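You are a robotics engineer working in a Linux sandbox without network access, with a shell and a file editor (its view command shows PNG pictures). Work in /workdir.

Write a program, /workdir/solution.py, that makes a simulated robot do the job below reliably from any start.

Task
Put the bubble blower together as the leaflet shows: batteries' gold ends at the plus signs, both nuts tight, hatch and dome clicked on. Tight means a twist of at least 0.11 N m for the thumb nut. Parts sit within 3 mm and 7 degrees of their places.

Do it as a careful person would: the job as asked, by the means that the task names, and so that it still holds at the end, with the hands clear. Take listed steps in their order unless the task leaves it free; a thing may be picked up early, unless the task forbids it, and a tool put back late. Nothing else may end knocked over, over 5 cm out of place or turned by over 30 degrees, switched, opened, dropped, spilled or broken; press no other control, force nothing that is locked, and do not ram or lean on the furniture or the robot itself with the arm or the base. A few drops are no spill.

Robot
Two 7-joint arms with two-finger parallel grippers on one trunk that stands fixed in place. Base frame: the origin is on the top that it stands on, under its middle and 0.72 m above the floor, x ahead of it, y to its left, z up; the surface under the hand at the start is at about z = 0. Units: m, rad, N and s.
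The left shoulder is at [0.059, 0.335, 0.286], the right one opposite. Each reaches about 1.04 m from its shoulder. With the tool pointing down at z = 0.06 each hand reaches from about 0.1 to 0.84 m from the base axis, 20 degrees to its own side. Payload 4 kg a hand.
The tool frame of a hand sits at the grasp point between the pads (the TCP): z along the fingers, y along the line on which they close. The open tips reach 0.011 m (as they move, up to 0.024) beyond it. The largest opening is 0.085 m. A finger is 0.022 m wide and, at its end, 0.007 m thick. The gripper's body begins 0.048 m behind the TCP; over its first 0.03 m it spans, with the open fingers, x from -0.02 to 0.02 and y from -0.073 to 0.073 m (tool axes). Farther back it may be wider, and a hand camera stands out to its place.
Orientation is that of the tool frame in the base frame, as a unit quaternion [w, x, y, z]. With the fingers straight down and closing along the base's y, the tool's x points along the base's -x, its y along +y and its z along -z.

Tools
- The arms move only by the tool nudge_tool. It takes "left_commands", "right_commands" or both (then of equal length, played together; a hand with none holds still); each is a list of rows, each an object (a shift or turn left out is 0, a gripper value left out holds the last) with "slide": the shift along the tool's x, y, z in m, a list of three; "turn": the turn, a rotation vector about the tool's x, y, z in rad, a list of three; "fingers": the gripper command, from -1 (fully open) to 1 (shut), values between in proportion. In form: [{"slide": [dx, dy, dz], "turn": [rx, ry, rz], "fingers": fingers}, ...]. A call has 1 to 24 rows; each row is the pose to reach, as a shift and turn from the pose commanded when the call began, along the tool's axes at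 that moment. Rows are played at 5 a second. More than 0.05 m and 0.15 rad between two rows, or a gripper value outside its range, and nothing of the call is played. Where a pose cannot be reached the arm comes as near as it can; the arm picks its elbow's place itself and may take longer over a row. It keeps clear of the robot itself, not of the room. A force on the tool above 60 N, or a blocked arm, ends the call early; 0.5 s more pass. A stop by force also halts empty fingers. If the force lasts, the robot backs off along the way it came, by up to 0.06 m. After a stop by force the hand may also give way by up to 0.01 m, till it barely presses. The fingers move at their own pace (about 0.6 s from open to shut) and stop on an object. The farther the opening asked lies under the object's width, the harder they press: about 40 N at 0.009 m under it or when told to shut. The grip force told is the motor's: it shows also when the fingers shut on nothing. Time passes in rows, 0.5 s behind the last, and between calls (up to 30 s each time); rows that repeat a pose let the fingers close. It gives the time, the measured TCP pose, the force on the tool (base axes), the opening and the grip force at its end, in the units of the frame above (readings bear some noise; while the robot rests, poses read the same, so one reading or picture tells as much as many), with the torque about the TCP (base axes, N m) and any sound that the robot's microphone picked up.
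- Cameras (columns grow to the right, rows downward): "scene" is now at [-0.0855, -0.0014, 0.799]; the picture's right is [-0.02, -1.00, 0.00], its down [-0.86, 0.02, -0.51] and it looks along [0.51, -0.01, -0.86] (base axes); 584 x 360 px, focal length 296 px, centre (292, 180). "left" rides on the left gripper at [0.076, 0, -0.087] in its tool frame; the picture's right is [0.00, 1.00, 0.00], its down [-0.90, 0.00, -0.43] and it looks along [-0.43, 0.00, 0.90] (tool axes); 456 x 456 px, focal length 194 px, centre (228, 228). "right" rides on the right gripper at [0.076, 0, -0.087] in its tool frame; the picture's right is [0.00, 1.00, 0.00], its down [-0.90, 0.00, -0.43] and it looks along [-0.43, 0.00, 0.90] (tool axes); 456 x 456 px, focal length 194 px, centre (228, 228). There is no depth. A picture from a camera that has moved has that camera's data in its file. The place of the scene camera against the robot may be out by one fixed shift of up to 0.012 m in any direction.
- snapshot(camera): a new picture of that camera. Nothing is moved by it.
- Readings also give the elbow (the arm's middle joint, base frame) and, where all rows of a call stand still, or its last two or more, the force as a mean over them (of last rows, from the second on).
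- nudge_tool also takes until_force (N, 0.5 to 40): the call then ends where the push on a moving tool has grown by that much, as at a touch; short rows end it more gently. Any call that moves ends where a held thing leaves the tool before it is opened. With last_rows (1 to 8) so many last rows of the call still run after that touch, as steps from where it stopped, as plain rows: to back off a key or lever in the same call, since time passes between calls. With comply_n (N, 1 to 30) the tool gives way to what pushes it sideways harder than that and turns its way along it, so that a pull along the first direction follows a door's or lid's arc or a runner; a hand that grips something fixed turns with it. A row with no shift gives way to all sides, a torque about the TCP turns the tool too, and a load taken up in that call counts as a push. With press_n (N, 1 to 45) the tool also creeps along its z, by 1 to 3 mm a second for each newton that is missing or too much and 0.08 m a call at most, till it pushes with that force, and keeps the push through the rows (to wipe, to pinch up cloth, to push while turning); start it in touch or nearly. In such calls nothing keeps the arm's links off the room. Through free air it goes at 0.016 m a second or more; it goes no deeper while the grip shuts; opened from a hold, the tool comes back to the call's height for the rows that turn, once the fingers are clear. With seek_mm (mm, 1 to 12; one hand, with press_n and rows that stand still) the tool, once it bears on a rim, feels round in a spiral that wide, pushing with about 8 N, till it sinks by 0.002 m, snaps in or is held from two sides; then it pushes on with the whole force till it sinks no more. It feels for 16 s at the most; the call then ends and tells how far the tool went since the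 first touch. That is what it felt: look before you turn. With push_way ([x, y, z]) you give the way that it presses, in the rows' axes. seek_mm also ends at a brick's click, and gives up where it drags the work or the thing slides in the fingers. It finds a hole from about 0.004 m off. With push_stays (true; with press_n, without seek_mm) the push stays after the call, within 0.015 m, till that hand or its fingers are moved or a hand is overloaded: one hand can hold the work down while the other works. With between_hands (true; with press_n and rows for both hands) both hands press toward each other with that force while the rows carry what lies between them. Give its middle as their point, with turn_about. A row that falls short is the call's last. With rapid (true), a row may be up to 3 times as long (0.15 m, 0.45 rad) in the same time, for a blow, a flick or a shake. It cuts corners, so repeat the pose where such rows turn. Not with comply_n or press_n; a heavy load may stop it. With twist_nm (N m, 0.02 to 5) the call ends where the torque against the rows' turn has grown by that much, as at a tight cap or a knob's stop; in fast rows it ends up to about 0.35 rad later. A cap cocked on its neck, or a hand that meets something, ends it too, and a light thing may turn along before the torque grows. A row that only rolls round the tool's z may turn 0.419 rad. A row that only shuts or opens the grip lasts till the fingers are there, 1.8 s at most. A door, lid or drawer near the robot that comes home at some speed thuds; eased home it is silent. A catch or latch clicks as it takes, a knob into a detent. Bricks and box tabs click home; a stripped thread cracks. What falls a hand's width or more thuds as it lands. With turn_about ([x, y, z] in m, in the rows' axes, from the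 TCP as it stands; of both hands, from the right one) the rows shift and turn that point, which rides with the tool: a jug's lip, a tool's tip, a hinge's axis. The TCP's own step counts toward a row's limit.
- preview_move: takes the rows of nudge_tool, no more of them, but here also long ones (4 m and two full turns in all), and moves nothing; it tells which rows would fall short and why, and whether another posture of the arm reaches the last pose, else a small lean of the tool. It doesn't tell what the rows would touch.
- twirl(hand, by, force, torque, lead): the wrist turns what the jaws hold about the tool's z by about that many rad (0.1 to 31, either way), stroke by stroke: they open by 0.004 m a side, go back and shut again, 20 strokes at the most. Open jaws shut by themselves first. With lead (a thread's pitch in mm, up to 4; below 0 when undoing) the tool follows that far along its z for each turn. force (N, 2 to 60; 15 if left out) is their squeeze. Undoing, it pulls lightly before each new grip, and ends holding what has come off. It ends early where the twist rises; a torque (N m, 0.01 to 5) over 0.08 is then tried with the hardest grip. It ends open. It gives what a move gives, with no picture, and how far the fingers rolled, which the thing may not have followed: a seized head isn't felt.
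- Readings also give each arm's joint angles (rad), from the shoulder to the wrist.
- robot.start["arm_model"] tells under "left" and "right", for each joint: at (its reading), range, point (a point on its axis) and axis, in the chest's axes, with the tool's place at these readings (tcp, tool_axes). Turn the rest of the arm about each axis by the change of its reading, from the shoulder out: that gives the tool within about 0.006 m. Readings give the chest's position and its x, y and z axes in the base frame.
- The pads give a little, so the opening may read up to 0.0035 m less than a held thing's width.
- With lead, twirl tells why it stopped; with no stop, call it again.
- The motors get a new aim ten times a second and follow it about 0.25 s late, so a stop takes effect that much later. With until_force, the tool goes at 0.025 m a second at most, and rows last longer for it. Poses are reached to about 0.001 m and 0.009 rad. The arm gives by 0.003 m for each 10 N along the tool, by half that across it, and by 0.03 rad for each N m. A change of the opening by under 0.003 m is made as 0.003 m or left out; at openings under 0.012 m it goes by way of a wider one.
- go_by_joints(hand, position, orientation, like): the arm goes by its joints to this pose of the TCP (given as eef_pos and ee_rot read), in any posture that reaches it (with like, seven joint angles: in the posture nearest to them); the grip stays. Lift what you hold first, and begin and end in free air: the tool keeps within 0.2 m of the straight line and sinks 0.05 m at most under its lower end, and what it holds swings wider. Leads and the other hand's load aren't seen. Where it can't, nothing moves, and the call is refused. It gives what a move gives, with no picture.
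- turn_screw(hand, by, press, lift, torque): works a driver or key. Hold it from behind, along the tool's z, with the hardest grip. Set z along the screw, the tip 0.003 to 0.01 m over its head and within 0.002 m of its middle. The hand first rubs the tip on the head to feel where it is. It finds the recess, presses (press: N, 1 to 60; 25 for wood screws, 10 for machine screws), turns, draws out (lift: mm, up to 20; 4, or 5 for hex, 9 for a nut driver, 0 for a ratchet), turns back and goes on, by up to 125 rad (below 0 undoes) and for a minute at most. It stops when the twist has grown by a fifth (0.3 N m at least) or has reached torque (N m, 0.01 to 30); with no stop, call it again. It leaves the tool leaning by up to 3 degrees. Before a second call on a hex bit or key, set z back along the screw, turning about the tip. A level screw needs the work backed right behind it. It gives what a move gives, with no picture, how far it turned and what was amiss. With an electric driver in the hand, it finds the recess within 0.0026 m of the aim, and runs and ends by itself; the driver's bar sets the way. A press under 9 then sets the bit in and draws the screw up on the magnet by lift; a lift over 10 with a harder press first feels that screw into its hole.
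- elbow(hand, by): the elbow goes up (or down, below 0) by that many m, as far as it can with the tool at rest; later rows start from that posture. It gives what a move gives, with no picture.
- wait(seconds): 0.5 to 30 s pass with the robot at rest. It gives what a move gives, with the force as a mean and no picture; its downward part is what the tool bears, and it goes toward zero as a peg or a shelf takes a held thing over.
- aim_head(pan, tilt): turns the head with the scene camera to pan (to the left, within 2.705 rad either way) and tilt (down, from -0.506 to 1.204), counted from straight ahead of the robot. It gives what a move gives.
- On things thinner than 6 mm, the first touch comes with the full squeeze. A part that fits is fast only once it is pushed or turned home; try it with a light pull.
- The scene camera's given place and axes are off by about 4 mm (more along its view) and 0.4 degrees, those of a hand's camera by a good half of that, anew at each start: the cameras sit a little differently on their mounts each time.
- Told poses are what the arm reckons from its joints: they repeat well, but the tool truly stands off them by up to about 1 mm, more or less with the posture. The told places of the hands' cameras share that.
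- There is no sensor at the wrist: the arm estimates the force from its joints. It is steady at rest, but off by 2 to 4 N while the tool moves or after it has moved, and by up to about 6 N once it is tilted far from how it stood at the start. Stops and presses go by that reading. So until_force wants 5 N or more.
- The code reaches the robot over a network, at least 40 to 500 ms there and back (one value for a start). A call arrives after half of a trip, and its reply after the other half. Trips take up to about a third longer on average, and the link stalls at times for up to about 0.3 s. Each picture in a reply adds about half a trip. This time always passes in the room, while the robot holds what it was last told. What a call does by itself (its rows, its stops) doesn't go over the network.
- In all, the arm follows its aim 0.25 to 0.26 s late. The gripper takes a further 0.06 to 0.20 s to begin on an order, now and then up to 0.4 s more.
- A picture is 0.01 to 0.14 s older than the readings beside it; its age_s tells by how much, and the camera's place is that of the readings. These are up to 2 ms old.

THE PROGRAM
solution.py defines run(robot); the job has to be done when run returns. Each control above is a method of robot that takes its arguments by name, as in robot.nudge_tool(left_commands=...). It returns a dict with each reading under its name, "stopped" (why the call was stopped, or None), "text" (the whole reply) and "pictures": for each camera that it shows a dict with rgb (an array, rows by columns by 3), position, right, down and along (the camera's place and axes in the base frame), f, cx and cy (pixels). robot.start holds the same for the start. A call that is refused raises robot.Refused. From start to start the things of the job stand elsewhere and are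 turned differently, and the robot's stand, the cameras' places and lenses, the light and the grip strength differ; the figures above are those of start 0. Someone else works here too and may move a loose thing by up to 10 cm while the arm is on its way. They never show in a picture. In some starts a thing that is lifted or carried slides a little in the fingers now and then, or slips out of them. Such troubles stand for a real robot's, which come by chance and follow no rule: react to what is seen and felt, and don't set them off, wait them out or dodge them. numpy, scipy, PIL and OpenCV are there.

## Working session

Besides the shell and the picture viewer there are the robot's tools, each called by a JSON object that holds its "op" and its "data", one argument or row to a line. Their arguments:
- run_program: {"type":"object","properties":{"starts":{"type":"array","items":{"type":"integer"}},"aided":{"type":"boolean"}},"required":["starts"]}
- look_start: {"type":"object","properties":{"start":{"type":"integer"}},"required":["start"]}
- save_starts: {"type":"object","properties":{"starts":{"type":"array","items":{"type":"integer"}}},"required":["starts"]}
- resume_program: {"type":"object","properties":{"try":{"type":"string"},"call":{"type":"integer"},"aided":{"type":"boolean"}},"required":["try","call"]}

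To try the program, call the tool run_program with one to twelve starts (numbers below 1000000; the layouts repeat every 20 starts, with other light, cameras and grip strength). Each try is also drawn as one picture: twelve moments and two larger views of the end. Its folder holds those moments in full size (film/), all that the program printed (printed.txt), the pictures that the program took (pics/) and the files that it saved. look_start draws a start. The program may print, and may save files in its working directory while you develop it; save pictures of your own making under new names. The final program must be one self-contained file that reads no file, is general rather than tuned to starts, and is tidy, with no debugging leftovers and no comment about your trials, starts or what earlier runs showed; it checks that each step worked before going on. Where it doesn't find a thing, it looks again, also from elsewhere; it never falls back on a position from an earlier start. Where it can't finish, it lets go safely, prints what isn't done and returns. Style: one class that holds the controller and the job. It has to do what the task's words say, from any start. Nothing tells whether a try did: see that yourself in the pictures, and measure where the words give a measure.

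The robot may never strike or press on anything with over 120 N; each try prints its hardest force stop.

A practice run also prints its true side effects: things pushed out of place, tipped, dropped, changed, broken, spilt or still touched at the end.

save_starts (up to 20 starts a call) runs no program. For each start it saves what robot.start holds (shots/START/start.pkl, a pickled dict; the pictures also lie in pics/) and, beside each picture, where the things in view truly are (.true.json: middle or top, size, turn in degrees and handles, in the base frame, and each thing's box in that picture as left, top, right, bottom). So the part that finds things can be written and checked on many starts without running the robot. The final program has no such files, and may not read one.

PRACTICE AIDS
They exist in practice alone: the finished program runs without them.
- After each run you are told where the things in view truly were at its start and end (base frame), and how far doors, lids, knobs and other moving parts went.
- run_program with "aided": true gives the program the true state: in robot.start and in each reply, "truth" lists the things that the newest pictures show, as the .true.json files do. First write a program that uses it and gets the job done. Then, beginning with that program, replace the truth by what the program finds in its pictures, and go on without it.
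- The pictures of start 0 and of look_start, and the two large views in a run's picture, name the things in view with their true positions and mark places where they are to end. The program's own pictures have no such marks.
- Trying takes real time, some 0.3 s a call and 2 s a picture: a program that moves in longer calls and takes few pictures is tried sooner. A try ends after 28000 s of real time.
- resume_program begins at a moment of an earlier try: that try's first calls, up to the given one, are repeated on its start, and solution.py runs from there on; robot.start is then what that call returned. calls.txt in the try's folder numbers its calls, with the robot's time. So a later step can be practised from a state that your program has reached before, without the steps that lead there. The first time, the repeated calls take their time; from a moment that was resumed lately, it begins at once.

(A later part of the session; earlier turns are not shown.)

```bash
cd /workdir; cat dev/shapes.py
```

```text
# ---------------------------------------------------------------- the toy's parts (mm, z up from each one's foot)

# Paints are given for a picture in which the mat has a brightness of 100.
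BLUE, SKY, WHITE, STEEL, BRASS = (40, 71, 146), (77, 105, 153), (175, 175, 175), (110, 110, 114), (113, 89, 34)
PINK, GREEN, PURPLE, TEAL, RED = (168, 105, 134), (58, 105, 60), (84, 74, 120), (40, 88, 86), (117, 35, 37)
YELLOW, ORANGE, BLACK, SLATE, JADE = (149, 124, 40), (146, 80, 35), (30, 30, 32), (70, 70, 75), (48, 103, 68)
GOLD, SOOT = (97, 76, 21), (40, 40, 43)
OUTLINE = np.array([
    (99, 57.5), (99, 68), (94, 73), (57, 83), (21, 87), (-91, 87), (-107, 83), (-118, 72), (-122, 55), (-120, 31),
    (-111, 7), (-111, -79), (-105, -87), (-60, -87), (-53, -79), (-53, 7), (-46.5, 7),
    (-31.5, 7), (27, 7), (27, -39.5), (33.5, -45), (70.5, -45), (77, -39.5), (77, 7), (95, 15), (99, 21), (99, 32.5)])
STUDS = [(-101, 65), (71, 61)]
PEG = (-21.2, 37)
WINDOW = (-82, -47)
TRIGGER_END = np.array([0, -34, 8.3]) * MM  # on top of its arm, which droops a little
# A battery goes in flat end first and is let go just above its bed, as the fingers do not fit in beside it.
BATTERY_PATH = [(0.9, 0, 11.5), (0.9, 0, 7), (-1.3, 0, 7), (-1.3, 0, 7), (-1, 0, 4)]


def seat(x, y, z, yaw=0):
    return shift(x * MM, y * MM, z * MM) @ spin(z=yaw * DEG)


LEAFLET = [
    ("switch", seat(-64, 27, 3)), ("speaker", seat(-96, 28, 3)), ("motor", seat(-64, 67, 9)),
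    ("nozzle", seat(91.2, 45, 3)), ("tank", seat(52, -20, 3)), ("pump", seat(59, 22, 3)),
    ("trigger", seat(-39, 21, 4)),
    ("fan", seat(26, 46.5, 14)), ("small gear", seat(-4, 46.5, 14)), ("large gear", seat(-29, 46.5, 14)),
    ("battery", seat(-95, -47, 11, -90)), ("battery", seat(-69, -47, 11, 90)),
    ("cover", seat(0, 0, 15)),
    ("nut", seat(*STUDS[0], 36.3)), ("nut", seat(*STUDS[1], 36.3)),
    ("dome", seat(*PEG, 47.4)), ("hatch", seat(*WINDOW, 31.2))]
COVER_STEP = [name for name, _ in LEAFLET].index("cover")


def lying(height):
    return shift(z=height) @ spin(y=math.pi / 2)


def post(radius, low, high, paint, x=0.0, y=0.0, count=16):
    return prism(ring(radius, count, x, y), low, high, paint)


def block(width, depth, low, high, paint, x=0.0, y=0.0):
    return prism(rect(width, depth, x, y), low, high, paint)


def hole(radius):
    """The mouth of a bore in a part's underside."""
    return patch(ring(radius, 12), 0, BLACK, spin(x=math.pi))


def pocket(outline, floor, top):
    return sweep(outline, [(2.6, 3), (2.6, top), (1.5, top), (0, top - 1.2), (0, floor)], SKY, capped=False)


def stud_solids():
    return [solid for x, y in STUDS for solid in (
        post(4.5, 3, 31, SKY, x, y), sweep(ring(3.2, 16, x, y), [(0, 31), (0, 44), (-1.5, 46)], WHITE))]


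def body_solids():
    inner = grown(OUTLINE, -3)
    solids = [prism(OUTLINE, 0, 3, BLUE), block(21, 22, 0, 3, BLUE, 109.5, 45), *stud_solids()]
    solids += [prism(np.vstack([OUTLINE[run], inner[run][::-1]]), 0, 15, BLUE) for run in (slice(17), slice(17, None))]
    solids += [pocket(rect(27, 21, -64, 67), 9, 14), patch(rect(27, 21, -64, 67), 9, SKY),
               pocket(ring(12.8, 12, -96, 28), 3, 11), pocket(rect(13, 21, -64, 27), 3, 12),
               pocket(rect(21, 17, 59, 22), 3, 12), pocket(rect(33, 35, 52, -20), 3, 12)]
    for x, y, radius, foot, top in ((-29, 46.5, 5.6, 14, 27), (-4, 46.5, 5.6, 14, 27), (26, 46.5, 5.6, 14, 27),
                                    (-39, 21, 5, 4, 25)):
        solids += [post(radius, 3, foot, SKY, x, y),
                   sweep(ring(2, 12, x, y), [(0, foot), (0, top - 2.5), (-1, top)], STEEL)]
    for x, plus in ((-95, -1), (-69, 1)):
        solids += [block(10, 51, 3, 11, SKY, x, -47), patch(rect(8, 2, x, -47 + 17 * plus), 11, WHITE),
                   patch(rect(2, 8, x, -47 + 17 * plus), 11, WHITE)]
        for end in (-1, 1):
            solids += [block(2.2, 6, 3, 18, SKY, x + side, -47 + 19 * end) for side in (-8.6, 8.6)]
            solids.append(block(9.5, 2.5, 3, 21, BRASS if end == plus else STEEL, x, -47 + 27.1 * end))
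    guide = np.array([(87.6, 11), (90.6, 11), (90.6, 18.6), (95.7, 18.6), (95.7, 21.5), (87.6, 21.5)])
    return solids + [prism((guide * [1, side] + [0, 45])[::side], 3, 15, SKY) for side in (-1, 1)]


def cover_solids():
    dots = ((6.1, -69.7, 46.1), (8.1, 45.7, -9.2), (5.1, 60.7, -25.3), (4.1, 41.6, -30.3))
    return [prism(grown(OUTLINE, -0.3), 0, 20.5, BLUE), post(18, 20.5, 31.6, WHITE, *PEG, 32),
            sweep(ring(4.5, 16, *PEG), [(0, 31.6), (0, 38.5), (-1, 39.6)], WHITE),
            patch(rect(42, 58, *WINDOW), 20.5, SOOT),
            *[patch(ring(radius, 20, x, y), 20.5, WHITE) for radius, x, y in dots],
            *[patch(ring(3.9, 16, x, y), 20.5, BLACK) for x, y in STUDS],
            *[block(3.7, 38, 20.5, 21.2, SKY, x, 44.2) for x in (16.3, 26.3, 36.3)]]


def gear_solids(count, paint, phase=0.0):
    pitch = 1.25 * count
    tooth = np.array([(pitch - 2.8, -1.7), (pitch + 2, -0.6), (pitch + 2, 0.6), (pitch - 2.8, 1.7)])
    teeth = np.vstack([tooth @ spin(z=phase + 2 * math.pi * k / count)[:2, :2].T for k in range(count)])
    return [prism(teeth, 0, 5.8, paint), post(6, 5.8, 17, paint, count=24), patch(ring(2.2, 12), 17, BLACK),
            hole(2.2)]


def part_solids():
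    lobes = ring(1, 36) * (12.8 + 0.7 * np.cos(np.arange(36) * math.pi / 3))[:, None]
    blades = [prism(rect(11.3, 1.6, 10.65), 5.8, 16, TEAL, spin(z=k * math.pi / 6)) for k in range(12)]
    arm = np.array([(-5.8, -3), (-5.8, -39.4), (2.2, -46), (5.8, -43.5), (5.8, -3)])
    solids = {
        "body": body_solids(),
        "cover": cover_solids(),
        "switch": [block(11.9, 19.6, 0, 21.4, PURPLE), block(5.7, 7.5, 21.4, 24.1, BLACK)],
        "speaker": [post(12, 0, 20, SOOT, count=32), patch(ring(9.7, 24), 20.4, SLATE),
                    patch(ring(4.2, 16), 20.8, WHITE)],
        "motor": [block(22.2, 19.4, 0, 15.2, SLATE, 1.2), block(3, 19.4, 0, 15.2, BLACK, -11.4),
                  prism(ring(1, 8), 12.3, 28, STEEL, lying(7.8)), prism(ring(2.2, 12), 28, 41.5, WHITE, lying(7.8))],
        "nozzle": [block(4, 35.6, 0, 27, ORANGE, 2), patch(ring(8.6, 24), 28, BLACK, lying(13.5)),
                   sweep(ring(12, 32), [(0, 4), (0, 22), (2, 22), (2, 28)], ORANGE, place=lying(13.5))],
        "tank": [block(31.6, 33.5, 0, 20.8, PINK), post(7, 20.8, 26.3, WHITE, count=24)],
        "pump": [block(19.4, 15.7, 0, 21.5, GREEN), *[post(2.1, 21.5, 26.6, WHITE, x, 0, 12) for x in (-5, 5)]],
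        "trigger": [post(6.5, 0, 25, WHITE, count=24), patch(ring(2.2, 12), 25, SOOT), prism(arm, 0, 10, WHITE),
                    hole(2.2)],
        "fan": gear_solids(16, TEAL) + blades,
        "small gear": gear_solids(8, YELLOW, math.pi / 8),
        "large gear": gear_solids(12, RED),
        "battery": [prism(ring(7, 20), -25, 9.6, JADE, lying(7)), prism(ring(7, 20), 9.6, 23.2, BRASS, lying(7)),
                    prism(ring(2.7, 12), 23.2, 25, STEEL, lying(7))],
        "nut": [prism(lobes, 0, 14.7, YELLOW), hole(3)],
        "dome": [sweep(ring(16.4, 32), [(0, 0), (0, 10), (-2, 14), (-7, 16.5)], GOLD), hole(4)],
        "hatch": [block(48, 64, 5, 7, SKY), block(11.6, 31.6, 7, 19.5, SKY), block(41, 57, 0, 5, SKY)],
    }
    outside = [placed(solids[name], place) for name, place in LEAFLET if name in ("nozzle", "cover")]
    solids["closed toy"] = sum(outside, [prism(OUTLINE, 0, 15, BLUE), block(21, 22, 0, 3, BLUE, 109.5, 45)] + stud_solids())
    return solids


def grip(width, yaws, heights, x=0.0, y=0.0):
    """The pads close across the y axis turned by each yaw (degrees), their tips at one of the heights."""
    return Bag(width=width * MM, yaws=np.array(yaws) * DEG, heights=np.array(heights) * MM, x=x * MM, y=y * MM)


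def pinch(width, way, low, high):
    """Two faces that can be gripped along an axis, or a cylinder round one (capital), and the patch between them."""
    axis = "xyz".index(way.lower())
    ways = np.eye(3)[[axis]] if way.islower() else np.insert(ring(1, 24)[:12], axis, 0, axis=1)
    steps = [np.linspace(a, b, 1 + round((b - a) / 1.5)) for a, b in zip(low, high)]
    return Bag(width=width * MM, ways=ways, patch=np.array(list(itertools.product(*steps))) * MM,
               least=8 if way.islower() else 3)


def round_pinch(width, low, high):
    return pinch(width, "Z", (0, 0, low), (0, 0, high))


def flat_pinch(radius, low, high):
    """A grip on the top and the underside, within a square."""
    return pinch(high - low, "z", (-radius, -radius, (low + high) / 2), (radius, radius, (low + high) / 2))


def box_pinches(width, depth, low, high):
    return [pinch(width, "x", (0, -depth / 2, low), (0, depth / 2, high)),
            pinch(depth, "y", (-width / 2, 0, low), (width / 2, 0, high))]


def kind(looks, seats, depth, grips, pinches, rolls=1, proud=0):
    """How often its look and its seat repeat in a turn about z (0: round), and its look about x; how deep it goes
    in, and how much of that is left until it is fastened."""
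    return Bag(looks=looks, seats=seats, depth=depth * MM, grips=grips, pinches=pinches, rolls=rolls, proud=proud * MM)


def catalogue():
    """Each kind's mesh, with the grips for putting it in and the pinches for picking it up when it lies askew."""
    along, across, around = (0, 180), (90, 270), range(0, 360, 30)
    hub = [round_pinch(12, 6, 17), flat_pinch(4.5, 0, 17)]
    kinds = {
        "body": kind(1, 1, 0, [], []),
        "closed toy": kind(1, 1, 0, [], []),
        "cover": kind(1, 1, 31, [grip(36, around, [23], *PEG)], [pinch(36, "Z", (*PEG, 21), (*PEG, 31))]),
        "switch": kind(2, 2, 9, [grip(20, along, [12, 14]), grip(12, across, [12, 14])],
                       [*box_pinches(12, 20, 0, 21), flat_pinch(3, 0, 24.1)]),
        "speaker": kind(0, 12, 8, [grip(24, around, [11, 13.5])], [round_pinch(24, 0, 20), flat_pinch(8, 0, 20)]),
        "motor": kind(1, 1, 5, [grip(20, along, [7.5], 1)],
                      [pinch(20, "y", (-12, 0, 0), (12, 0, 15)), pinch(15.5, "z", (-12, -10, 7.7), (12, 10, 7.7)),
                       pinch(54.5, "x", (14.3, -2, 5.8), (14.3, 2, 9.8))], rolls=2),
        "nozzle": kind(1, 1, 12, [grip(36, along, [13.5], 5)],
                       [pinch(36, "y", (0, 0, 0), (4, 0, 27)), pinch(28, "X", (22, 0, 13.5), (28, 0, 13.5)),
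                        pinch(28, "x", (14, -10, 3.5), (14, 10, 23.5))], rolls=2),
        "tank": kind(2, 2, 9, [grip(34, along, [13.5]), grip(32, across, [13.5])],
                     [*box_pinches(32, 34, 0, 21), flat_pinch(5, 0, 26.3)]),
        "pump": kind(2, 2, 9, [grip(16, along, [12, 14]), grip(20, across, [12, 14])],
                     [*box_pinches(20, 16, 0, 21), flat_pinch(3, 0, 26.6)]),
        "trigger": kind(1, 1, 21, [grip(13, around, [12.5, 16])],
                        [round_pinch(13, 0, 25), pinch(12, "x", (0, -39, 0), (0, -7, 10)),
                         pinch(10, "z", (-6, -39, 5), (6, -7, 5))]),
        "fan": kind(16, 16, 13, [grip(32, range(15, 360, 30), [7.5])],
                    [round_pinch(44, 0, 6), round_pinch(32, 6, 16), flat_pinch(11, 0, 16.5)]),
        "small gear": kind(8, 8, 13, [grip(12, around, [7.5])], [*hub, round_pinch(23.5, 0, 6), flat_pinch(9, 0, 5.8)]),
        "large gear": kind(12, 12, 13, [grip(12, around, [7.5])], [*hub, round_pinch(34, 0, 6), flat_pinch(12, 0, 5.8)]),
        "battery": kind(1, 1, 10, [grip(14, along, [3.5])], [pinch(14, "X", (-23, 0, 7), (23, 0, 7))], rolls=0),
        "nut": kind(6, 12, 11, [grip(26.7, range(0, 360, 60), [4])], [round_pinch(26, 0, 14), flat_pinch(9, 0, 14.7)], proud=5),
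        "dome": kind(0, 12, 10, [grip(32.8, around, [3])], [round_pinch(32.8, 0, 9), flat_pinch(6, 0, 16.5)], proud=3),
        "hatch": kind(2, 2, 5, [grip(12, across, [8.5])], box_pinches(12, 32, 7, 19) + box_pinches(48, 64, 5, 7), proud=4),
    }
    shapes = {}
    for name, solids in part_solids().items():
        mesh = shapes[name] = Bag(name=name, **vars(build(solids)), **vars(kinds[name]), aspects=None)
        mesh.path = np.array(BATTERY_PATH) * MM if name == "battery" else np.outer([mesh.depth + 1.5 * MM, 0], [0, 0, 1])
        mesh.box = np.array([mesh.corners.min(0), mesh.corners.max(0)])
        mesh.middle = mesh.box.mean(0)
        mesh.radius = np.linalg.norm(mesh.corners - mesh.middle, axis=1).max()
        mesh.palette, mesh.shades = np.unique(mesh.paints, axis=0, return_inverse=True)
        mesh.cloud, mesh.rests = cloud_of(mesh), resting_faces(mesh)
    return shapes
```

```bash
cd /workdir; sed -n 1,420p dev/job.py
```

```text
# ---------------------------------------------------------------- the job

SWEEP = [(0.52, -0.07, 0), (0.68, -0.07, 15), (0.84, -0.05, 32), (0.84, 0.12, 38), (0.67, 0.13, 22), (0.52, 0.15, 8),
         (0.36, 0.15, 0), (0.19, 0.15, -15), (0.19, -0.07, -22), (0.36, -0.07, -10)]
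TURNS = np.array([0, 30, -30, 60, -60, 90, -90, 135, -135, 180]) * DEG
THREAD_PITCH = 0.8
LOBE, STROKE = 60 * DEG, 120 * DEG
SNUG, TIGHT, JUST_TIGHT = 0.08, 0.14, 0.12
MOST_TRIES = 24


def middle_of(thing):
    return apply(thing.pose, thing.mesh.middle)


def overlap(one, other):
    """Whether two things claim the same room."""
    depths = [box_distance(a.mesh.box[None], apply(inverse(a.pose), [middle_of(b)])) for a, b in ((one, other), (other, one))]
    return min(depths) < 2 * MM


class Assembler:
    """Finds the parts of the bubble blower and puts them together as the leaflet shows.

    A thing has a mesh, a pose and the leaflet's step that it fulfils (None while it is loose). The body's step
    is the last one that is sealed inside it.
    """

    def __init__(self, robot):
        self.robot = robot
        chest = frame(robot.start["chest axes"], robot.start["chest position"])
        self.arms = {hand: read_arm(robot.start["arm_model"][hand], chest) for hand in HANDS}
        self.shapes = catalogue()
        self.body = Bag(mesh=self.shapes["body"], pose=np.eye(4), step=-1)
        self.things, self.leads, self.shunned = [], [], []
        self.hand, self.load, self.heard = None, None, ""
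        self.tools, self.mounts, self.trusted = {}, {}, set()
        self.offsets = {hand: (told_pose(robot.start["pictures"][hand]) @ inverse(EYE))[:3, 3] - robot.start[hand + "_eef_pos"]
                        for hand in HANDS}
        self.note(robot.start)

    # ------------------------------------------------------------ moving

    def note(self, reply):
        """Takes in a reply's readings, and notices a load that has slipped out."""
        self.state = reply
        self.heard += str(reply.get("heard") or "")
        for hand in HANDS:
            w, x, y, z = reply[hand + "_ee_rot"]
            axes = Rotation.from_quat([x, y, z, w]).as_matrix().T
            self.tools[hand] = frame(axes, reply[hand + "_eef_pos"] + self.offsets[hand])
        self.carry()
        if self.load and (self.width < self.load.width - 4 * MM or "left the tool" in str(reply["stopped"])):
            self.log("SLIP", self.load.thing.mesh.name, self.say(self.load.thing.pose))  # dev
            self.lose(self.load.thing)
            self.load = None

    def carry(self):
        if self.load:
            self.load.thing.pose = self.tool @ self.load.pose

    @property
    def tool(self):
        return self.tools[self.hand]

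    @property
    def width(self):
        return self.state[self.hand + "_width"]

    def joints(self, hand):
        return np.array(self.state[hand + "_joint angles"])

    def play(self, poses, width=None, **options):
        """Plays poses of the working hand as rows. Tells whether all of them ran and the load, if any, is still held."""
        load = self.load
        fingers = {} if width is None else {"fingers": float(np.clip(1 - 2 * width / WIDEST, -1, 1))}
        for batch in np.array_split(poses, math.ceil(len(poses) / 24)):
            steps = [step_of(inverse(self.tool) @ pose).tolist() for pose in batch]
            rows = [{"slide": step[:3], "turn": step[3:], **fingers} for step in steps]
            self.note(self.robot.nudge_tool(**{self.hand + "_commands": rows}, **options))
            if self.state["stopped"] or self.load is not load:
                self.log("stopped", self.state["stopped"])  # dev
                return False
        return True

    def glide(self, target, step=0.02, **options):
        return self.play(line(self.tool, target, step), **options)

    def set_fingers(self, width):
        self.play([self.tool], width)

    def obstacles(self, hand, without=None):
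        """Points on the things, the mat's rim and the leaflet, and on widened hulls of the trunk and the other arm."""
        skipped = (without, self.load and self.load.thing)
        clouds = [apply(thing.pose, thing.mesh.cloud) for thing in self.things
                  if not any(thing is other for other in skipped)]
        clouds += [tube(np.zeros(3), np.array([0, 0, 0.08]), 0.06), tube(np.zeros(3), np.array([0, 0, 0.8]), 0.045)]
        for name, arm in self.arms.items():
            tool, points, _ = forward(arm, self.joints(name))
            chain = [points[0] * [1, 1, 0], points[1]]
            if name != hand:
                chain += [points[3], points[5], tool[:3, 3]] if name != self.hand else [points[1] + [0, 0, 0.4]]
            clouds += [tube(a, b, 0.07) for a, b in zip(chain, chain[1:])]
        return np.vstack(clouds + [RIM_POINTS, LEAFLET_POINTS])

    def room_at(self, tool, width, points):
        """The clearance of the working hand and of what it holds."""
        room = min(clearance(tool, width, points), self.foot_at(tool, width) - 2 * MAT_TOP)
        if self.load:
            local = apply(inverse(tool @ self.load.pose), points)
            room = min(room, box_distance(self.load.thing.mesh.box[None], local))
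        return room

    def foot_at(self, tool, width):
        """The height of the lowest point of the working hand or of what it holds."""
        foot = lowest(tool, width)
        return min(foot, apply(tool @ self.load.pose, self.load.thing.mesh.corners)[:, 2].min()) if self.load else foot

    def runs(self, poses):
        """Whether the working arm can follow these poses from where it stands."""
        arm, joints = self.arms[self.hand], self.joints(self.hand)
        needed = min(0.03, slack(arm, joints) - 0.02)
        for pose in poses:
            joints, reached = follow(arm, joints, pose)
            if not reached or slack(arm, joints) < needed:
                return False
        return True

    def route(self, target, width):
        """Legs up, across and down that keep the hand and its load clear of everything, or None."""
        points, start = self.obstacles(self.hand), self.tool
        widths = {round(self.width, 3), round(width, 3)}
        step = 0.03 if self.load else 0.048
        long_way = -1 if swing_and_roll(start, target)[1] > 0 else 1
        centre = np.array([0.4, 0.4 * self.arms[self.hand].points[0, 1]])
        for detour, level in itertools.product((False, True), (0.044, 0.052, 0.062, 0.075, 0.1, 0.15)):
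            first, last = [raised(pose, max(0, level - self.foot_at(pose, width))) for pose in (start, target)]
            ends = [first.copy(), last.copy()]
            for pose in ends if detour else []:
                pose[:3, 3] = *centre, max(first[2, 3], last[2, 3])
            for laps in (0, long_way):
                across = line(*ends, step, laps)
                if detour:
                    across = line(first, ends[0], step) + across + line(ends[1], last, step)
                probes = [pose for a, b in zip([first] + across, across) for pose in line(a, b, 0.016)]
                legs = [line(start, first, 0.02) if first[2, 3] > start[2, 3] + 2 * MM else [], across,
                        line(last, target, 0.02) if last[2, 3] > target[2, 3] + 2 * MM else []]
                if self.runs(sum(legs, [])) and all(self.room_at(pose, opening, points) > 7 * MM
                                                    for pose in probes for opening in widths):
                    return legs
        return None

    def straighten(self):
        """Brings a drifted elbow back up. An empty arm that has swung over goes by its joints, high above the table."""
        hand = self.hand
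        with contextlib.suppress(self.robot.Refused):
            self.note(self.robot.elbow(hand=hand, by=0.3))
            swung = abs(self.joints(hand)[2]) > 1.4 or self.joints(hand)[5] < 0
            if swung and not self.load and self.glide(raised(self.tool, 0.36 - self.tool[2, 3]), 0.045):
                self.log("untwist", self.joints(hand).round(2))  # dev
                self.note(self.robot.go_by_joints(hand=hand, position=self.state[hand + "_eef_pos"],
                                                  orientation=self.state[hand + "_ee_rot"],
                                                  like=posture(self.arms[hand], self.tool)[0].tolist()))

    def travel(self, targets, width=None):
        """Takes the working hand to the first of these poses that has a route, setting its fingers on the way.
        Tells whether it got there."""
        load, joints = self.load, self.joints(self.hand)
        targets = list(itertools.islice(targets, 3))
        drifted = abs(joints[2]) > 0.6 and abs(joints[1]) > 0.2 or joints[5] < 0
        for afresh, target in itertools.product((True,) if drifted else (False, True), targets):
            if afresh and target is targets[0]:
                self.log("elbow", joints.round(2), drifted)  # dev
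                self.straighten()
            legs = self.load is load and self.route(target, self.width if width is None else width)
            if legs:
                break
        else:
            self.log("no route", [self.say(target) for target in targets])  # dev
            return False
        up, across, down = legs
        if up and not self.play(up):
            return False
        if self.load and len(across) > 2:
            across = line(self.tool, across[0], 0.016) + across[1:-1] + line(across[-2], across[-1], 0.016)
        if self.play(across + (across[-1:] + down if down else []), width):
            miss = step_of(inverse(self.tool) @ target)
            self.log("MISS", miss.round(3), self.joints(self.hand)) if np.linalg.norm(miss[:3]) > 5 * MM or np.linalg.norm(miss[3:]) > 2 * DEG else None  # dev
            return np.linalg.norm(miss[:3]) < 5 * MM and np.linalg.norm(miss[3:]) < 2 * DEG
        return False

    def park(self):
        side = np.sign(self.arms[self.hand].points[0, 1])
        spots = [shift(0.48, 0.55 * side, 0.36) @ upright(side * yaw * DEG) for yaw in (40, 80, 120)]
        if not any(self.travel(spots[k:], WIDEST) for k in range(3)):
            raise RuntimeError(f"the {self.hand} hand cannot get out of the way")

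    def use(self, hand):
        """Makes this the working hand, with the other one out of the way."""
        if hand != self.hand:
            self.hand = HANDS[1 - HANDS.index(hand)]
            self.park()
            self.straighten()
            self.hand = hand

    # ------------------------------------------------------------ looking

    def look(self):
        """A view from the working hand. The camera's told place gives the tool's pose more finely than the readings
        do, so these are offset to agree with it."""
        reply = self.robot.snapshot(camera=self.hand)
        view = make_view(reply["pictures"][self.hand], self.mounts.get(self.hand, np.eye(4)))
        view.tool = view.told @ inverse(EYE)
        self.log("offset", (self.offsets[self.hand] * 1e3).round(1), ((view.tool - self.tool)[:3, 3] * 1e3).round(1))  # dev
        self.offsets[self.hand] += 0.4 * (view.tool - self.tool)[:3, 3]
        self.tools[self.hand] = view.tool
        view.screens = [(gripper_mesh(self.width), view.tool), (FIXTURES, np.eye(4))]
        self.carry()
        self.seen(view, reply)  # dev
        return view

    def look_from(self, targets):
        """A list with the view from the first of these poses that the hand gets to; empty if there is none."""
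        return [self.look()] if self.travel(targets, None if self.load else WIDEST) else []

    def aims(self, place, point):
        """Poses of the tool that put its camera at a place, with a point in the free part of the picture."""
        points = self.obstacles(self.hand)
        for turn, tilt in sorted(itertools.product(TURNS, np.array([0, 15, -15, 30, 45]) * DEG),
                                 key=lambda option: abs(option[0]) + 3 * abs(option[1])):
            pose = upright(yaw_of(self.tool @ DOWN) + turn, tilt)
            pose = shift(*(place - apply(pose, EYE[:3, 3]))) @ pose
            right, down, along = apply(inverse(pose @ EYE), point)
            if abs(right) < 0.75 * along and -0.85 * along < down < 0 and self.strain(self.hand, pose, WIDEST, points, 0.01):
                yield pose

    def circle(self, point, count=4, height=0.165):
        """Views of a point from several sides, the first from well round from where the camera is."""
        views, camera = [], apply(self.tool, EYE[:3, 3])
        for x, y in ring(0.08, 4, phase=math.atan2(*(camera - point)[1::-1]) + 135 * DEG):
            if len(views) < count:
                views += self.look_from(self.aims(point + [x, y, height], point))
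        return views

    def tours(self):
        """Sets of views in which to search: the whole bench from above, then each part of it from all sides."""
        yield sum((self.look_from([viewpoint(np.array([x, y, 0.0]), 0.27, 0, tilt * DEG)]) for x, y, tilt in SWEEP), [])
        if self.things:
            yield self.circle(middle_of(self.body))
        for x, y in itertools.product((0.2, 0.42, 0.64, 0.84), (-0.08, 0.2)):
            yield self.circle(np.array([x, y, 0.02]), height=0.2)

    def around(self, point, radius, without=None):
        """The things near a ball, which may hide what is in it or stand behind that."""
        return [(thing.mesh, thing.pose) for thing in self.things if thing is not without
                and np.linalg.norm((middle_of(thing) - point)[:2]) < radius + thing.mesh.radius + 0.03]

    def others(self, thing):
        return self.around(middle_of(thing), thing.mesh.radius, thing)

    # ------------------------------------------------------------ keeping track of the body

    def place_body(self, pose):
        moved, self.body.pose = pose @ inverse(self.body.pose), pose
        for thing in self.things:
            if thing.step is not None and thing is not self.body:
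                thing.pose = moved @ thing.pose

    def refit_body(self, views, sigmas=spread(3, 1, 0.2, 1.5), rounds=COARSE, moved=np.eye(4)):
        pose, share = fit(views, self.body.mesh, moved @ self.body.pose, sigmas, self.others(self.body), rounds)
        self.show("body", views, self.body.mesh, pose, self.others(self.body), share, self.say(inverse(self.body.pose) @ pose))  # dev
        if share > 0.55:
            self.place_body(pose)
        return share > 0.55

    def find_body(self, tours):
        """Finds the body in the first set of views that shows it, and gives that set."""
        for views in tours:
            for view in views:
                explain(view, [(thing.mesh, thing.pose) for thing in self.things if thing.step is None])
            find = max(locate_shell(views, self.body.mesh, [MAT_TOP]), key=lambda find: find.share, default=None)
            self.log("find body", find and (self.say(find.pose), round(find.share, 2)))  # dev
            if find and find.share > 0.5:
                self.place_body(rested(find.mesh, find.pose))
                return views
        raise RuntimeError("the body is nowhere to be seen")

    def refind_body(self, views):
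        self.find_body(itertools.chain([views], map(self.circle, [middle_of(self.body)]), self.tours()))

    def calibrate(self):
        """Looks at the body from several sides to find how the working hand's camera sits on its mount."""
        body, arm = self.body, self.arms[self.hand]
        for needed in (0.64, 0.6, 0.55):
            views, point = [], middle_of(body)
            outward = math.atan2(*(point - arm.points[0])[1::-1])
            for turn, tilt, aside in ((30, 20, 0.07), (45, 15, -0.07), (185, -5, 0.07), (200, -12, -0.07)):
                target = viewpoint(point, 0.2, outward + np.sign(arm.points[0, 1]) * turn * DEG, tilt * DEG)
                target = shift(*(0.05 * target[:3, 0] * [-1, -1, 0])) @ target @ shift(y=aside)
                for _ in range(6):
                    if posture(arm, target)[1] < 0.1:
                        target = shift(*(0.025 * unit((arm.points[0] - point) * [1, 1, 0]))) @ target
                views += self.look_from([target])
            views += self.circle(point, 4 - len(views))
            pose, mount, share = fit_mount(views, body.mesh, raised(body.pose, MAT_TOP - body.pose[2, 3]), self.others(body))
            self.log("mount", self.hand, len(views), self.say(mount), round(share, 2))  # dev
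            self.show("cal", views, body.mesh, pose, self.others(body))  # dev
            if len(views) > 1 and share > needed:
                self.mounts[self.hand] = mount
                self.trusted.add(self.hand)
                return self.place_body(pose)
            self.refind_body(views)
        raise RuntimeError("the body does not show clearly")

    # ------------------------------------------------------------ keeping track of the parts

    def steps_left(self):
        done = [thing.step for thing in self.things]
        return [step for step in range(self.body.step + 1, len(LEAFLET)) if step not in done]

    def loose(self, name):
        return [thing for thing in self.things if thing.mesh.name == name and thing.step is None]

    def missing(self):
        """The kinds of which more are needed than are known."""
        names = [LEAFLET[step][0] for step in self.steps_left()]
        return [name for name in self.shapes if names.count(name) > len(self.loose(name))]

    def lose(self, thing):
        """Forgets a thing, but for a lead to where it was."""
        self.things = [other for other in self.things if other is not thing]
        self.leads.append(np.r_[middle_of(thing)[:2], 0.012 + 0.3 * thing.mesh.radius])

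    def sits(self, thing, step, slop=2.6 * MM):
        """Whether a thing is in the place of one of the leaflet's steps."""
        (name, place), mesh = LEAFLET[step], thing.mesh
        offset = righted(mesh, inverse(self.body.pose @ place) @ thing.pose)
        twist = wrap(yaw_of(offset), 2 * math.pi / mesh.seats) if mesh.seats < 3 else 0
        return (name == mesh.name and np.linalg.norm(apply(offset, mesh.middle) - mesh.middle) < slop
                and max(tilt_of(offset), abs(twist)) < 5.5 * DEG)

    def file(self, thing, pose):
        """Notes a thing's measured pose, and the step that it fulfils by lying there."""
        thing.pose = pose
        thing.step = next((step for step in range(COVER_STEP + 1) if self.sits(thing, step)), None)
        if thing.step is None:
            thing.pose = rested(thing.mesh, pose)

    def confirm(self, thing, views):
        """Measures a thing anew if the views show its place well. Loses it if it is not there."""
        mesh, others = thing.mesh, self.others(thing)
        views = best_views(views, middle_of(thing), min(mesh.radius, 0.04), 3, 0.6)
        if len(views) > 1 and paint_share(views, mesh, thing.pose, others)[0] > 400:
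            pose, share = fit(views, mesh, thing.pose, spread(1.5, 1.5, 2, 5), others, COARSE if thing.step is None else FINE)
            self.show("confirm", views, mesh, pose, others, share, paint_share(views, mesh, pose, others)[1], self.say(inverse(thing.pose) @ pose))  # dev
            if share > 0.48 and paint_share(views, mesh, pose, others)[1] > 0.25:
                self.file(thing, pose)
            else:
                self.log("NOT CONFIRMED", mesh.name)  # dev
                self.lose(thing)

    def discover(self, views, names):
        """Looks in the views for things of these kinds, lying in any way."""
        known = [] if names == ["cover"] else [(thing.mesh, thing.pose) for thing in self.things]
        relief, finds = relief_of(known), []
        for view in views:
            explain(view, known)
        for mesh in map(self.shapes.get, names):
            if mesh.name == "cover":
                finds += locate_shell(views, mesh, (MAT_TOP, 0.02, 0.04))
            else:
                for spot in likely_spots(views, mesh, relief, 5):
                    finds += locate(views, mesh, spot, relief, self.around(spot, mesh.radius))
        for find in sorted(finds, key=lambda find: -find.score):
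            taken = any(overlap(find, thing) for thing in self.things if max(thing.mesh.radius, find.mesh.radius) < 0.1)
            if find.share > 0.52 and find.score > 25 and find.mesh.name in self.missing() and not taken:
                self.file(find, find.pose)
                self.things.append(find)
                self.found(find, finds, views)  # dev

    def take_stock(self, views):
        """Checks the known things against the views, and looks in them for those that are missing."""
        if not views:
            return
        if "cover" in self.missing():
            self.discover(views, ["cover"])
        body = self.body
        near = best_views(views, middle_of(body), 0.04, 3, 0.6)
        if paint_share(near, body.mesh, body.pose, self.others(body))[0] > 12000 and not self.refit_body(near):
            self.refind_body(views)
        for thing in self.things:
            if thing is not body and (thing.step is None or thing.step < COVER_STEP):
                self.confirm(thing, views)
        for grey in (False, True):
            names = [name for name in self.missing() if name != "cover" and is_grey(self.shapes[name].paints[0]) == grey]
            if names:
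                self.discover(views, names)
        if not self.missing():
            self.leads = []

    def seek(self):
        """Looks for the missing things where they were last known, and then everywhere."""
        leads, self.leads = self.leads, []
        self.glide(raised(self.tool, max(0, 0.07 - lowest(self.tool, self.width))))
        for views in itertools.chain(map(self.circle, leads), self.tours()):
            self.take_stock(views)
            if not self.missing():
                return
        name = LEAFLET[self.steps_left()[0]][0]
        if not self.loose(name):
            raise RuntimeError(f"the {name} is nowhere to be seen")

    # ------------------------------------------------------------ choosing grips

    def reach(self, hand, tool):
        """How awkward a pose of the hand is for the arm, and its last joint's angle. None if it is out of reach."""
        joints, free = posture(self.arms[hand], tool)
        if free > 0.08 and posture(self.arms[hand], raised(tool, 0.07))[1] > 0.04:
```

```bash
cd /workdir; sed -n 420,830p dev/job.py
```

```text
        if free > 0.08 and posture(self.arms[hand], raised(tool, 0.07))[1] > 0.04:
            return Bag(cost=0.12 / free + 2.0 * (hand != self.hand), roll=joints[6])
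        return None

    def strain(self, hand, tool, width, points, needed):
        """Like reach, but nearness to the points counts too. None if there is less room than needed."""
        room = clearance(tool, width, points)
        reach = room >= needed and self.reach(hand, tool)
        return Bag(cost=reach.cost + 4 / (1 + room / MM), roll=reach.roll) if reach else None

    def pick(self, way, mesh, pose, hand, points, reach):
        """A way of holding a thing, with the opening and the cost for a hand to take it so. None if there is no room."""
        tool = pose @ way.hold
        failed = any(np.abs(tool - other).max() < 0.1 and np.abs(tool - other)[:3, 3].max() < 4 * MM for other in self.shunned)
        if failed or not above_ground(tool, way.width) or clearance(way.hold, way.width + 2 * MM, mesh.cloud) < 0:
            return None
        for gap, needed, extra in ((14 * MM, 1.5 * MM, 0), (7 * MM, 1.5 * MM, 1.5), (4 * MM, 0.2 * MM, 5)):
            room = min(clearance(lifted(tool, by), way.width + gap, points) for by in (0, 0.012))
            if room >= needed and all(clearance(inverse(pose) @ lifted(tool, by), way.width + gap, mesh.cloud) > 0.5 * MM
                                      for by in (0.005, 0.012, 0.02)):
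                cost = way.cost + reach.cost + extra + 4 / (1 + room / MM) + 0.2 * abs(reach.roll - self.joints(hand)[6])
                return Bag(**{**vars(way), "hand": hand, "gap": gap, "roll": reach.roll, "cost": cost, "goal": None})
        return None

    def direct(self, thing, pose, place, hand, tilt):
        """The cheapest way for a hand to take the thing from a pose straight into its place, or None."""
        best, mesh, points, ends = None, thing.mesh, self.obstacles(hand, thing), {}
        ways = [(way, self.reach(hand, pose @ way.hold)) for way in holds(mesh, tilt)]
        picks = [self.pick(way, mesh, pose, hand, points, reach) for way, reach in ways if reach]
        for pick in sorted(filter(None, picks), key=lambda pick: pick.cost):
            for turn in range(mesh.seats):
                if best and pick.cost + 0.3 > best.cost:
                    return best
                goal = place @ spin(z=2 * math.pi * turn / mesh.seats)
                tool = raised(self.body.pose @ goal @ pick.hold, mesh.path[-1, 2])
                key = (tool[:3] / [0.01, 0.01, 0.01, MM]).round().astype(int).tobytes(), pick.width
                if key not in ends:
                    ends[key] = self.strain(hand, tool, pick.width + 4 * MM, points, 0.4 * MM)
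                if ends[key]:
                    outward = tool[:3, 0] @ unit(tool[:3, 3] - middle_of(self.body))
                    cost = pick.cost + ends[key].cost + 0.3 * abs(ends[key].roll - pick.roll) + 0.3 * (1 + outward)
                    if not best or cost < best.cost:
                        best = Bag(**{**vars(pick), "cost": cost, "goal": goal})
        return best

    def indirect(self, thing, pose):
        """The cheapest way to pick the thing up from a pose in order to set it down better, or None."""
        best, points = None, {hand: self.obstacles(hand, thing) for hand in HANDS}
        for group, hand in itertools.product(pinches(thing.mesh, pose), HANDS):
            if best and group[0].cost + 1 > best.cost:
                break
            reach = self.reach(hand, pose @ group[0].hold)
            picks = (self.pick(way, thing.mesh, pose, hand, points[hand], reach) for way in (group if reach else []))
            for pick in itertools.islice(filter(None, picks), 4):
                best = pick if not best or pick.cost < best.cost else best
        return best

    def plan(self, thing, place):
        """A way to take the thing: straight to its place if there is one, else to set it down better. Or None."""
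        tilts = (0, 12, -12, 24, -24, 36, -36) if thing.mesh.name in ("battery", "cover") else (0,)
        for tilt in tilts if tilt_of(thing.pose) < 4 * DEG else ():
            ways = [self.direct(thing, thing.pose, place, hand, tilt * DEG) for hand in HANDS]
            if any(ways):
                return min(filter(None, ways), key=lambda way: way.cost)
        return self.indirect(thing, thing.pose)

    def free_spots(self, opening):
        """Poses of the tool that set the held thing down clear of everything, each with the pose in which it stays."""
        thing, hold, points = self.load.thing, inverse(self.load.pose), self.obstacles(self.hand)
        mesh, here, body = thing.mesh, middle_of(thing)[:2], middle_of(self.body)[:2]
        (lean,), (left,), _ = releases(mesh, hold[:3, :3], hold[None, :3, 3], self.width)
        taken = cKDTree(points[points[:, 2] < 0.07, :2])
        margin = 0.012 if mesh.name == "cover" else 0.045 if left > 0.1 else 0.03
        spots = np.array(list(itertools.product(np.arange(0.22, 0.73, 0.025), np.arange(-0.15, 0.31, 0.025))))
        costs = np.linalg.norm(spots - here, axis=1) + 0.6 * np.linalg.norm(spots - body, axis=1) + 0.15 * ~inside(MAT, spots)
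        spots = spots[np.argsort(costs)]
        for spot, turn in itertools.product(spots[taken.query(spots)[0] > margin + 0.4 * mesh.radius], TURNS):
            tool, ground = upright(yaw_of(self.tool @ DOWN) + turn, lean), MAT_TOP * inside(MAT, spot)
            pose = tool @ self.load.pose
            foot = min(lowest(tool, self.width) - 2 * MM, apply(pose, mesh.corners)[:, 2].min())
            tool = shift(*(spot - apply(pose, mesh.middle)[:2]), ground - foot) @ tool
            pose = righted(mesh, settled(mesh, tool @ self.load.pose, ground))
            flat = apply(pose, mesh.corners)[:, :2]
            if (inside(BENCH, flat, 0.015).all() and taken.query(apply(pose, mesh.cloud)[:, :2])[0].min() > margin
                    and above_ground(tool, self.width) and self.strain(self.hand, tool, opening, points, 5 * MM)):
                yield tool, pose

    def helps(self, thing, pose, place):
        """Whether the thing could go into its place from a pose, or at least be turned more upright."""
        if tilt_of(pose) < 4 * DEG:
            return any(self.direct(thing, pose, place, hand, 0) for hand in HANDS)
        way = self.indirect(thing, pose)
        return way is not None and way.askew < tilt_of(pose) - 10 * DEG

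    # ------------------------------------------------------------ taking and putting down

    def take(self, thing, way):
        """Looks closely at the thing and grips it. Tells whether the hand holds it."""
        mesh, opening, others = thing.mesh, way.width + way.gap, self.others(thing)
        doubt = 1 if way.goal is not None else 3
        grasp = thing.pose @ way.hold
        ahead = np.cross(grasp[:3, 1], [0, 0, 1])
        targets = [shift(*(far * ahead + [0, 0, 0.05])) @ grasp for far in (0.06, 0.03, 0.0)]
        if not self.travel([target for target in targets if posture(self.arms[self.hand], target)[1] > 0.05], opening):
            self.shunned.append(grasp)
            return False
        views = [self.look()]
        pose, share = fit(views, mesh, thing.pose, spread(3, 1, 0.7 * doubt, 5), others, COARSE)
        self.show("look", views, mesh, pose, others, share)  # dev
        if share < 0.48:
            return False
        grasp = pose @ way.hold
        above = lifted(grasp, apply(pose, mesh.corners)[:, 2].max() + 8 * MM - lowest(grasp, opening))
        if self.glide(above, 0.03) and self.glide(grasp, 0.005, until_force=12):
            views.append(self.look())
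            pose, share = fit(views, mesh, pose, spread(1, 0.7, 0.5 * doubt, 2), others)
            self.show("near", views, mesh, pose, others, share)  # dev
            self.set_fingers(0.0)
            view = self.look()
            held = inverse(view.tool) @ pose
            guess = view.tool @ shift(y=-apply(held, way.centre)[1]) @ held
            pose, share = fit([view], mesh, guess, doubt * spread(0.8, 0.1, 0.3, 2), others)
            self.show("held", [view], mesh, pose, others, share)  # dev
            self.log("width", self.width, way.width, self.state[self.hand + "_grasp_force"], "in hand", self.say(inverse(view.tool) @ pose @ way.hold))  # dev
            if abs(self.width - way.width) < 1.5 * MM * doubt and share > 0.45 - 0.05 * doubt:
                thing.pose = pose
                self.load = Bag(thing=thing, pose=inverse(view.tool) @ pose, width=self.width, opening=way.width + 4 * MM)
                return True
            self.set_fingers(opening)
        self.shunned.append(grasp)
        self.glide(above)
        return False

    def check_load(self, view):
        """Measures the held part anew. Tells whether it still sits in the fingers as it was taken."""
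        thing = self.load.thing
        pose, share = fit([view], thing.mesh, thing.pose, spread(0.8, 0.1, 0.5, 2), self.others(thing))
        moved = apart(view, thing.mesh, pose, thing.pose)
        self.show("load", [view], thing.mesh, pose, self.others(thing), share, round(moved, 2))  # dev
        if share < 0.4 or moved > 1.2 or abs(self.width - self.load.width) > 2 * MM:
            self.log("LOAD SHIFTED")  # dev
            return False
        self.load.pose = inverse(view.tool) @ pose
        self.carry()
        return True

    def let_go(self, opening):
        self.load = None
        self.set_fingers(opening)
        self.glide(raised(self.tool, 0.045), 0.012)

    def put_down(self, place):
        """Sets the held part on a free spot, if possible one from which it can be taken further."""
        thing, opening = self.load.thing, min(WIDEST, self.width + 0.018)
        spots = list(itertools.islice(self.free_spots(opening), 20))
        helpful = (spot for spot in spots if self.helps(thing, spot[1], place))
        for tool, _ in itertools.islice(itertools.chain(helpful, spots), 5):
            self.log("spot", self.say(tool), "->", self.say(_))  # dev
            if self.travel([raised(tool, 0.014)]):
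                self.glide(raised(tool, -0.5 * MM), 0.002, until_force=6)
                if self.load:
                    self.let_go(opening)
                    self.lose(thing)
            if not self.load:
                return
        raise RuntimeError(f"there is no way to put the {thing.mesh.name} down")

    # ------------------------------------------------------------ putting in

    def overlook(self, goal):
        """Poses from which the body shows beside the held part."""
        tool = raised(self.body.pose @ goal, max(0.056 - goal[2, 3], 0.024)) @ inverse(self.load.pose)
        ahead = -unit(tool[:3, 0] * [1, 1, 0])
        aside = np.cross(ahead, [0, 0, 1])
        options = [0.03 * ahead, 0 * ahead] if self.load.thing.mesh.name != "cover" else [
            far * ahead + side * aside + [0, 0, 0.03] for far in (0.14, 0.1, 0) for side in (0, 0.12, -0.12)]
        return [shift(*option) @ tool for option in options if posture(self.arms[self.hand], shift(*option) @ tool)[1] > 0.05]

    def approach(self, goal):
        """Brings the held part near its place and measures both. Gives the view from there, or None."""
        for _ in range(2):
            if not self.load or not self.travel(self.overlook(goal)):
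                break
            view = self.look()
            if not self.check_load(view):
                break
            if self.refit_body([view]):
                return view
            self.refind_body([view])
        return None

    def insert(self, goal):
        """Lowers the held part into its place. Tells whether it got as far as it goes without being fastened."""
        def tool_at(point, offset=(0, 0)):
            return self.body.pose @ shift(*offset) @ goal @ shift(*point) @ inverse(self.load.pose)

        mesh, views = self.load.thing.mesh, [self.approach(goal)]
        if not views[0]:
            return False
        hover = mesh.path[0] + [0, 0, 2.5 * MM]
        over = raised(tool_at(hover), self.tool[2, 3] - tool_at(hover)[2, 3])
        if not self.play(line(self.tool, over, 0.03) + [over] + line(over, tool_at(hover), 0.012)):
            return False
        for offset in np.array([(0, 0), (0, 0), (0.6, 0), (-0.6, 0), (0, 0.6), (0, -0.6)]) * MM:
            views.append(self.look())
            if not self.check_load(views[-1]):
                break
            self.refit_body(views, spread(1, 0.5, 0.15, 0.5), FINE)
            poses = [tool_at(point, offset) for point in mesh.path]
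            self.heard = ""
            self.play(poses[:1] * 2 + sum((line(a, b, 0.005) for a, b in zip(poses, poses[1:])), []), until_force=7)
            self.log("insert", offset, "tool", ((inverse(poses[-1]) @ self.tool)[:3, 3] * 1000).round(2), self.state[self.hand + "_contact_force"])  # dev
            if self.load and self.tool[2, 3] - poses[-1][2, 3] < mesh.proud + 2.5 * MM:
                return True
            if not self.load or not self.glide(tool_at(hover), 0.005):
                break
            views = []
        else:
            self.trusted.discard(self.hand)
        return False

    def twirl(self, by, torque):
        """Turns the nut between the fingers. Tells whether its twist rose to the torque."""
        self.note(self.robot.twirl(hand=self.hand, by=by, force=15, torque=torque, lead=math.copysign(THREAD_PITCH, by)))
        self.log("twirl", by, torque, self.extra(), self.state["stopped"], self.say(self.tool))  # dev
        return "rose to the torque" in str(self.state["stopped"])

    def wind_back(self, centre):
        """Rolls the open hand back round a point by whole lobes of the nut, until the wrist has room for a stroke."""
        arm = self.arms[self.hand]
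        back = LOBE * round((self.joints(self.hand)[6] * np.sign(arm.axes[6] @ arm.tool[:3, 2]) + STROKE / 2) / LOBE)
        pose = shift(*centre) @ upright(yaw_of(self.tool @ DOWN))
        self.play([pose @ spin(z=-roll) for roll in np.linspace(0, back, 2 + int(abs(back) / 0.35))])

    def track_body(self):
        """Measures the body anew, which the nut may drag round with it. Gives the angle by which it has turned."""
        view, heading, pivot = self.look(), yaw_of(self.body.pose), shift(*self.tool[:2, 3])
        for turn in np.arange(0, -STROKE, -6 * DEG):
            if self.refit_body([view], spread(3, 0.5, 0.15, 3), moved=pivot @ spin(z=turn) @ inverse(pivot)):
                break
        return abs(wrap(yaw_of(self.body.pose) - heading))

    def run_down(self, place):
        """Turns the held nut stroke by stroke until it is snug. Tells whether it went all the way down the thread."""
        proud = self.load.thing.pose[2, 3] - (self.body.pose @ place)[2, 3]
        self.load, start, turns = None, self.tool[:3, 3], 0.0
        for _ in range(42):
            risen = self.twirl(STROKE, SNUG)
            turns += self.state["fingers rolled"] / (2 * math.pi)
            sunk = min(turns * THREAD_PITCH * MM, proud)
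            self.wind_back(start - [0, 0, sunk])
            dragged = self.track_body() > 15 * DEG
            if (risen or dragged) and sunk > proud - 2.5 * MM:
                return True
            if risen:
                self.twirl(-2 * math.pi * (turns + 0.5), TIGHT)
                break
        return False

    def tighten(self):
        """Tightens the snug nut by short turns, as far as the toy's hold on the mat allows. Tells whether it is tight."""
        torque = TIGHT
        for _ in range(4):
            risen, dragged = self.twirl(0.3, torque), self.track_body() > 4 * DEG
            if risen:
                return True
            if dragged and torque == JUST_TIGHT:
                raise RuntimeError("the toy turns with the nut before it is tight")
            torque = JUST_TIGHT if dragged else torque
        return False

    def click(self):
        """Pushes the held part home and eases off again. Tells whether it snapped in."""
        for push in (20, 30):
            if self.load and "snap" not in self.heard:
                self.glide(raised(self.tool, -0.02), 0.001, until_force=push)
                self.log("click", self.heard, self.state["stopped"], self.say(self.tool), self.state[self.hand + "_contact_force"])  # dev
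                self.glide(raised(self.tool, max(0.0, self.state[self.hand + "_contact_force"][2] - 3) * GIVE), 0.003)
                self.log("eased", self.say(self.tool), self.state[self.hand + "_contact_force"])  # dev
        return "snap" in self.heard

    def install(self, step):
        """One attempt to bring a part nearer to being in its place. What goes wrong leaves the part loose or lost."""
        name, place = LEAFLET[step]
        things = sorted(self.loose(name), key=lambda thing: np.linalg.norm((thing.pose - self.body.pose @ place)[:3, 3]))
        ways = ((thing, self.plan(thing, place)) for thing in things)
        thing, way = next(((thing, way) for thing, way in ways if way), (things[0], None))
        self.log("==", name, way and (way.hand, round(way.cost, 1), "direct" if way.goal is not None else f"PINCH to {way.askew / DEG:.0f}", way.gap, self.say(thing.pose @ way.hold)))  # dev
        if way:
            self.use(way.hand)
            if way.hand not in self.trusted:
                self.calibrate()
        else:
            self.shunned = []
        if not way or not self.take(thing, way):
            return self.lose(thing)
        on_thread = name == "nut" and self.sits(thing, step, thing.mesh.proud + 2 * MM)
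        if not on_thread and (way.goal is None or not self.insert(way.goal)):
            return self.put_down(place) if self.load else None
        opening = self.load.opening
        fast = self.run_down(place) and self.tighten() if name == "nut" else step > COVER_STEP and self.click()
        self.let_go(max(opening, self.width))
        thing.pose, thing.step = self.body.pose @ (place if way.goal is None else way.goal), step
        self.log("placed", name, fast, self.truth(name))  # dev
        if not fast:
            self.verify(thing)

    def verify(self, thing):
        """Looks from two sides whether a part that was let go is in its place."""
        step, views = thing.step, [self.look()] + self.circle(middle_of(thing), 1)
        self.refit_body(views)
        self.confirm(thing, views)
        self.log("verified", thing.mesh.name, thing.step, self.truth(thing.mesh.name))  # dev
        if step > COVER_STEP:
            thing.step = step if thing.mesh.name != "nut" and self.sits(thing, step, 1.2 * MM) else None

    def trigger_offset(self):
        """How far the trigger's end lies to the side of its place, or None if it does not show."""
        mesh, place = self.shapes["trigger"], dict(LEAFLET)["trigger"]
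        point = apply(self.body.pose @ place, TRIGGER_END)
        views = self.look_from(self.aims(point + self.body.pose[:3, :3] @ [0.02, -0.02, 0.16], point))
        if not views or not self.refit_body(views):
            self.refind_body(views)
            return None
        place = self.body.pose @ place
        pose, share = fit(views, mesh, place, spread(2, 1, 3, 5), self.around(point, mesh.radius), COARSE)
        self.show("trigger", views, mesh, pose, self.around(point, mesh.radius), share, apply(inverse(place) @ pose, TRIGGER_END).round(4), self.truth("trigger"))  # dev
        return apply(inverse(place) @ pose, TRIGGER_END)[0] if share > 0.5 else None

    def stroke_trigger(self, offset, depth):
        """Sets the shut fingertips on the trigger's end and draws it sideways by that offset to its place."""
        place = self.body.pose @ dict(LEAFLET)["trigger"] @ shift(*TRIGGER_END) @ shift(x=5 * MM, z=tip_of(0) - depth)
        ends = [place @ upright(yaw) for yaw in (0, math.pi)]
        ends = sorted((end for end in ends if self.reach(self.hand, end)), key=lambda end: abs(self.reach(self.hand, end).roll))
        for end in ends:
            start = shift(*(offset * place[:3, 0])) @ end
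            if self.travel([raised(start, 0.04)], 0.0):
                if self.glide(raised(start, 5 * MM), 0.012) and self.glide(start, 0.002, until_force=10):
                    self.log("stroke", self.state[self.hand + "_contact_force"])  # dev
                    self.glide(end, 0.001)
                self.glide(raised(self.tool, 0.045), 0.012)
                return

    def centre_trigger(self):
        """The trigger swings freely on its pin while the toy is worked on. Brings it back to the middle of its slot."""
        for depth in np.array([1.2, 1.5, 2, 2.5, 3]) * MM:
            offset = self.trigger_offset()
            if offset is not None and abs(offset) < 2 * MM:
                return
            if offset is not None:
                self.stroke_trigger(offset, depth)
        raise RuntimeError("the trigger does not sit straight")

    # ------------------------------------------------------------ the whole job

    def assemble(self):
        tries, reviewed = [0] * len(LEAFLET), False
        while self.steps_left():
            step = self.steps_left()[0]
            name = LEAFLET[step][0]
            self.checkpoint(step)  # dev
            tries[step] += 1
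            if tries[step] > MOST_TRIES:
                raise RuntimeError(f"the {name} does not go into its place")
            if step > COVER_STEP > self.body.step:
                self.body.mesh, self.body.step = self.shapes["closed toy"], COVER_STEP
                self.things = [thing for thing in self.things if thing.step is None or thing is self.body]
            if self.leads or not self.loose(name):
                self.seek()
            elif step == COVER_STEP and not reviewed:
                self.take_stock(self.circle(middle_of(self.body)))
                reviewed = True
            else:
                self.install(step)
                reviewed = False

    def work(self):
        self.use("right")
        views = self.find_body(self.tours())
        self.things.append(self.body)
        self.discover(views, ["cover"])
        self.calibrate()
        for view in views:
            view.camera = view.told @ self.mounts[self.hand]
        self.take_stock(views)
        self.assemble()
        self.centre_trigger()

    def withdraw(self):
        """Lowers whatever the hand still holds until it touches, lets go, and moves the hand clear."""
        if self.load:
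            self.glide(raised(self.tool, -self.foot_at(self.tool, self.width)), 0.004, until_force=6)
            self.let_go(self.width + 0.01)
        self.park()

    def run(self):
        troubles = []
        for stage in (self.work, self.withdraw):
            try:
                stage()
            except Exception as trouble:
                self.trace()  # dev
                troubles.append(str(trouble))
        left = [f"{LEAFLET[step][0]} (step {step + 1})" for step in self.steps_left()]
        print("Not done: " + "; ".join(troubles + left) if troubles else "The bubble blower is put together.")
```

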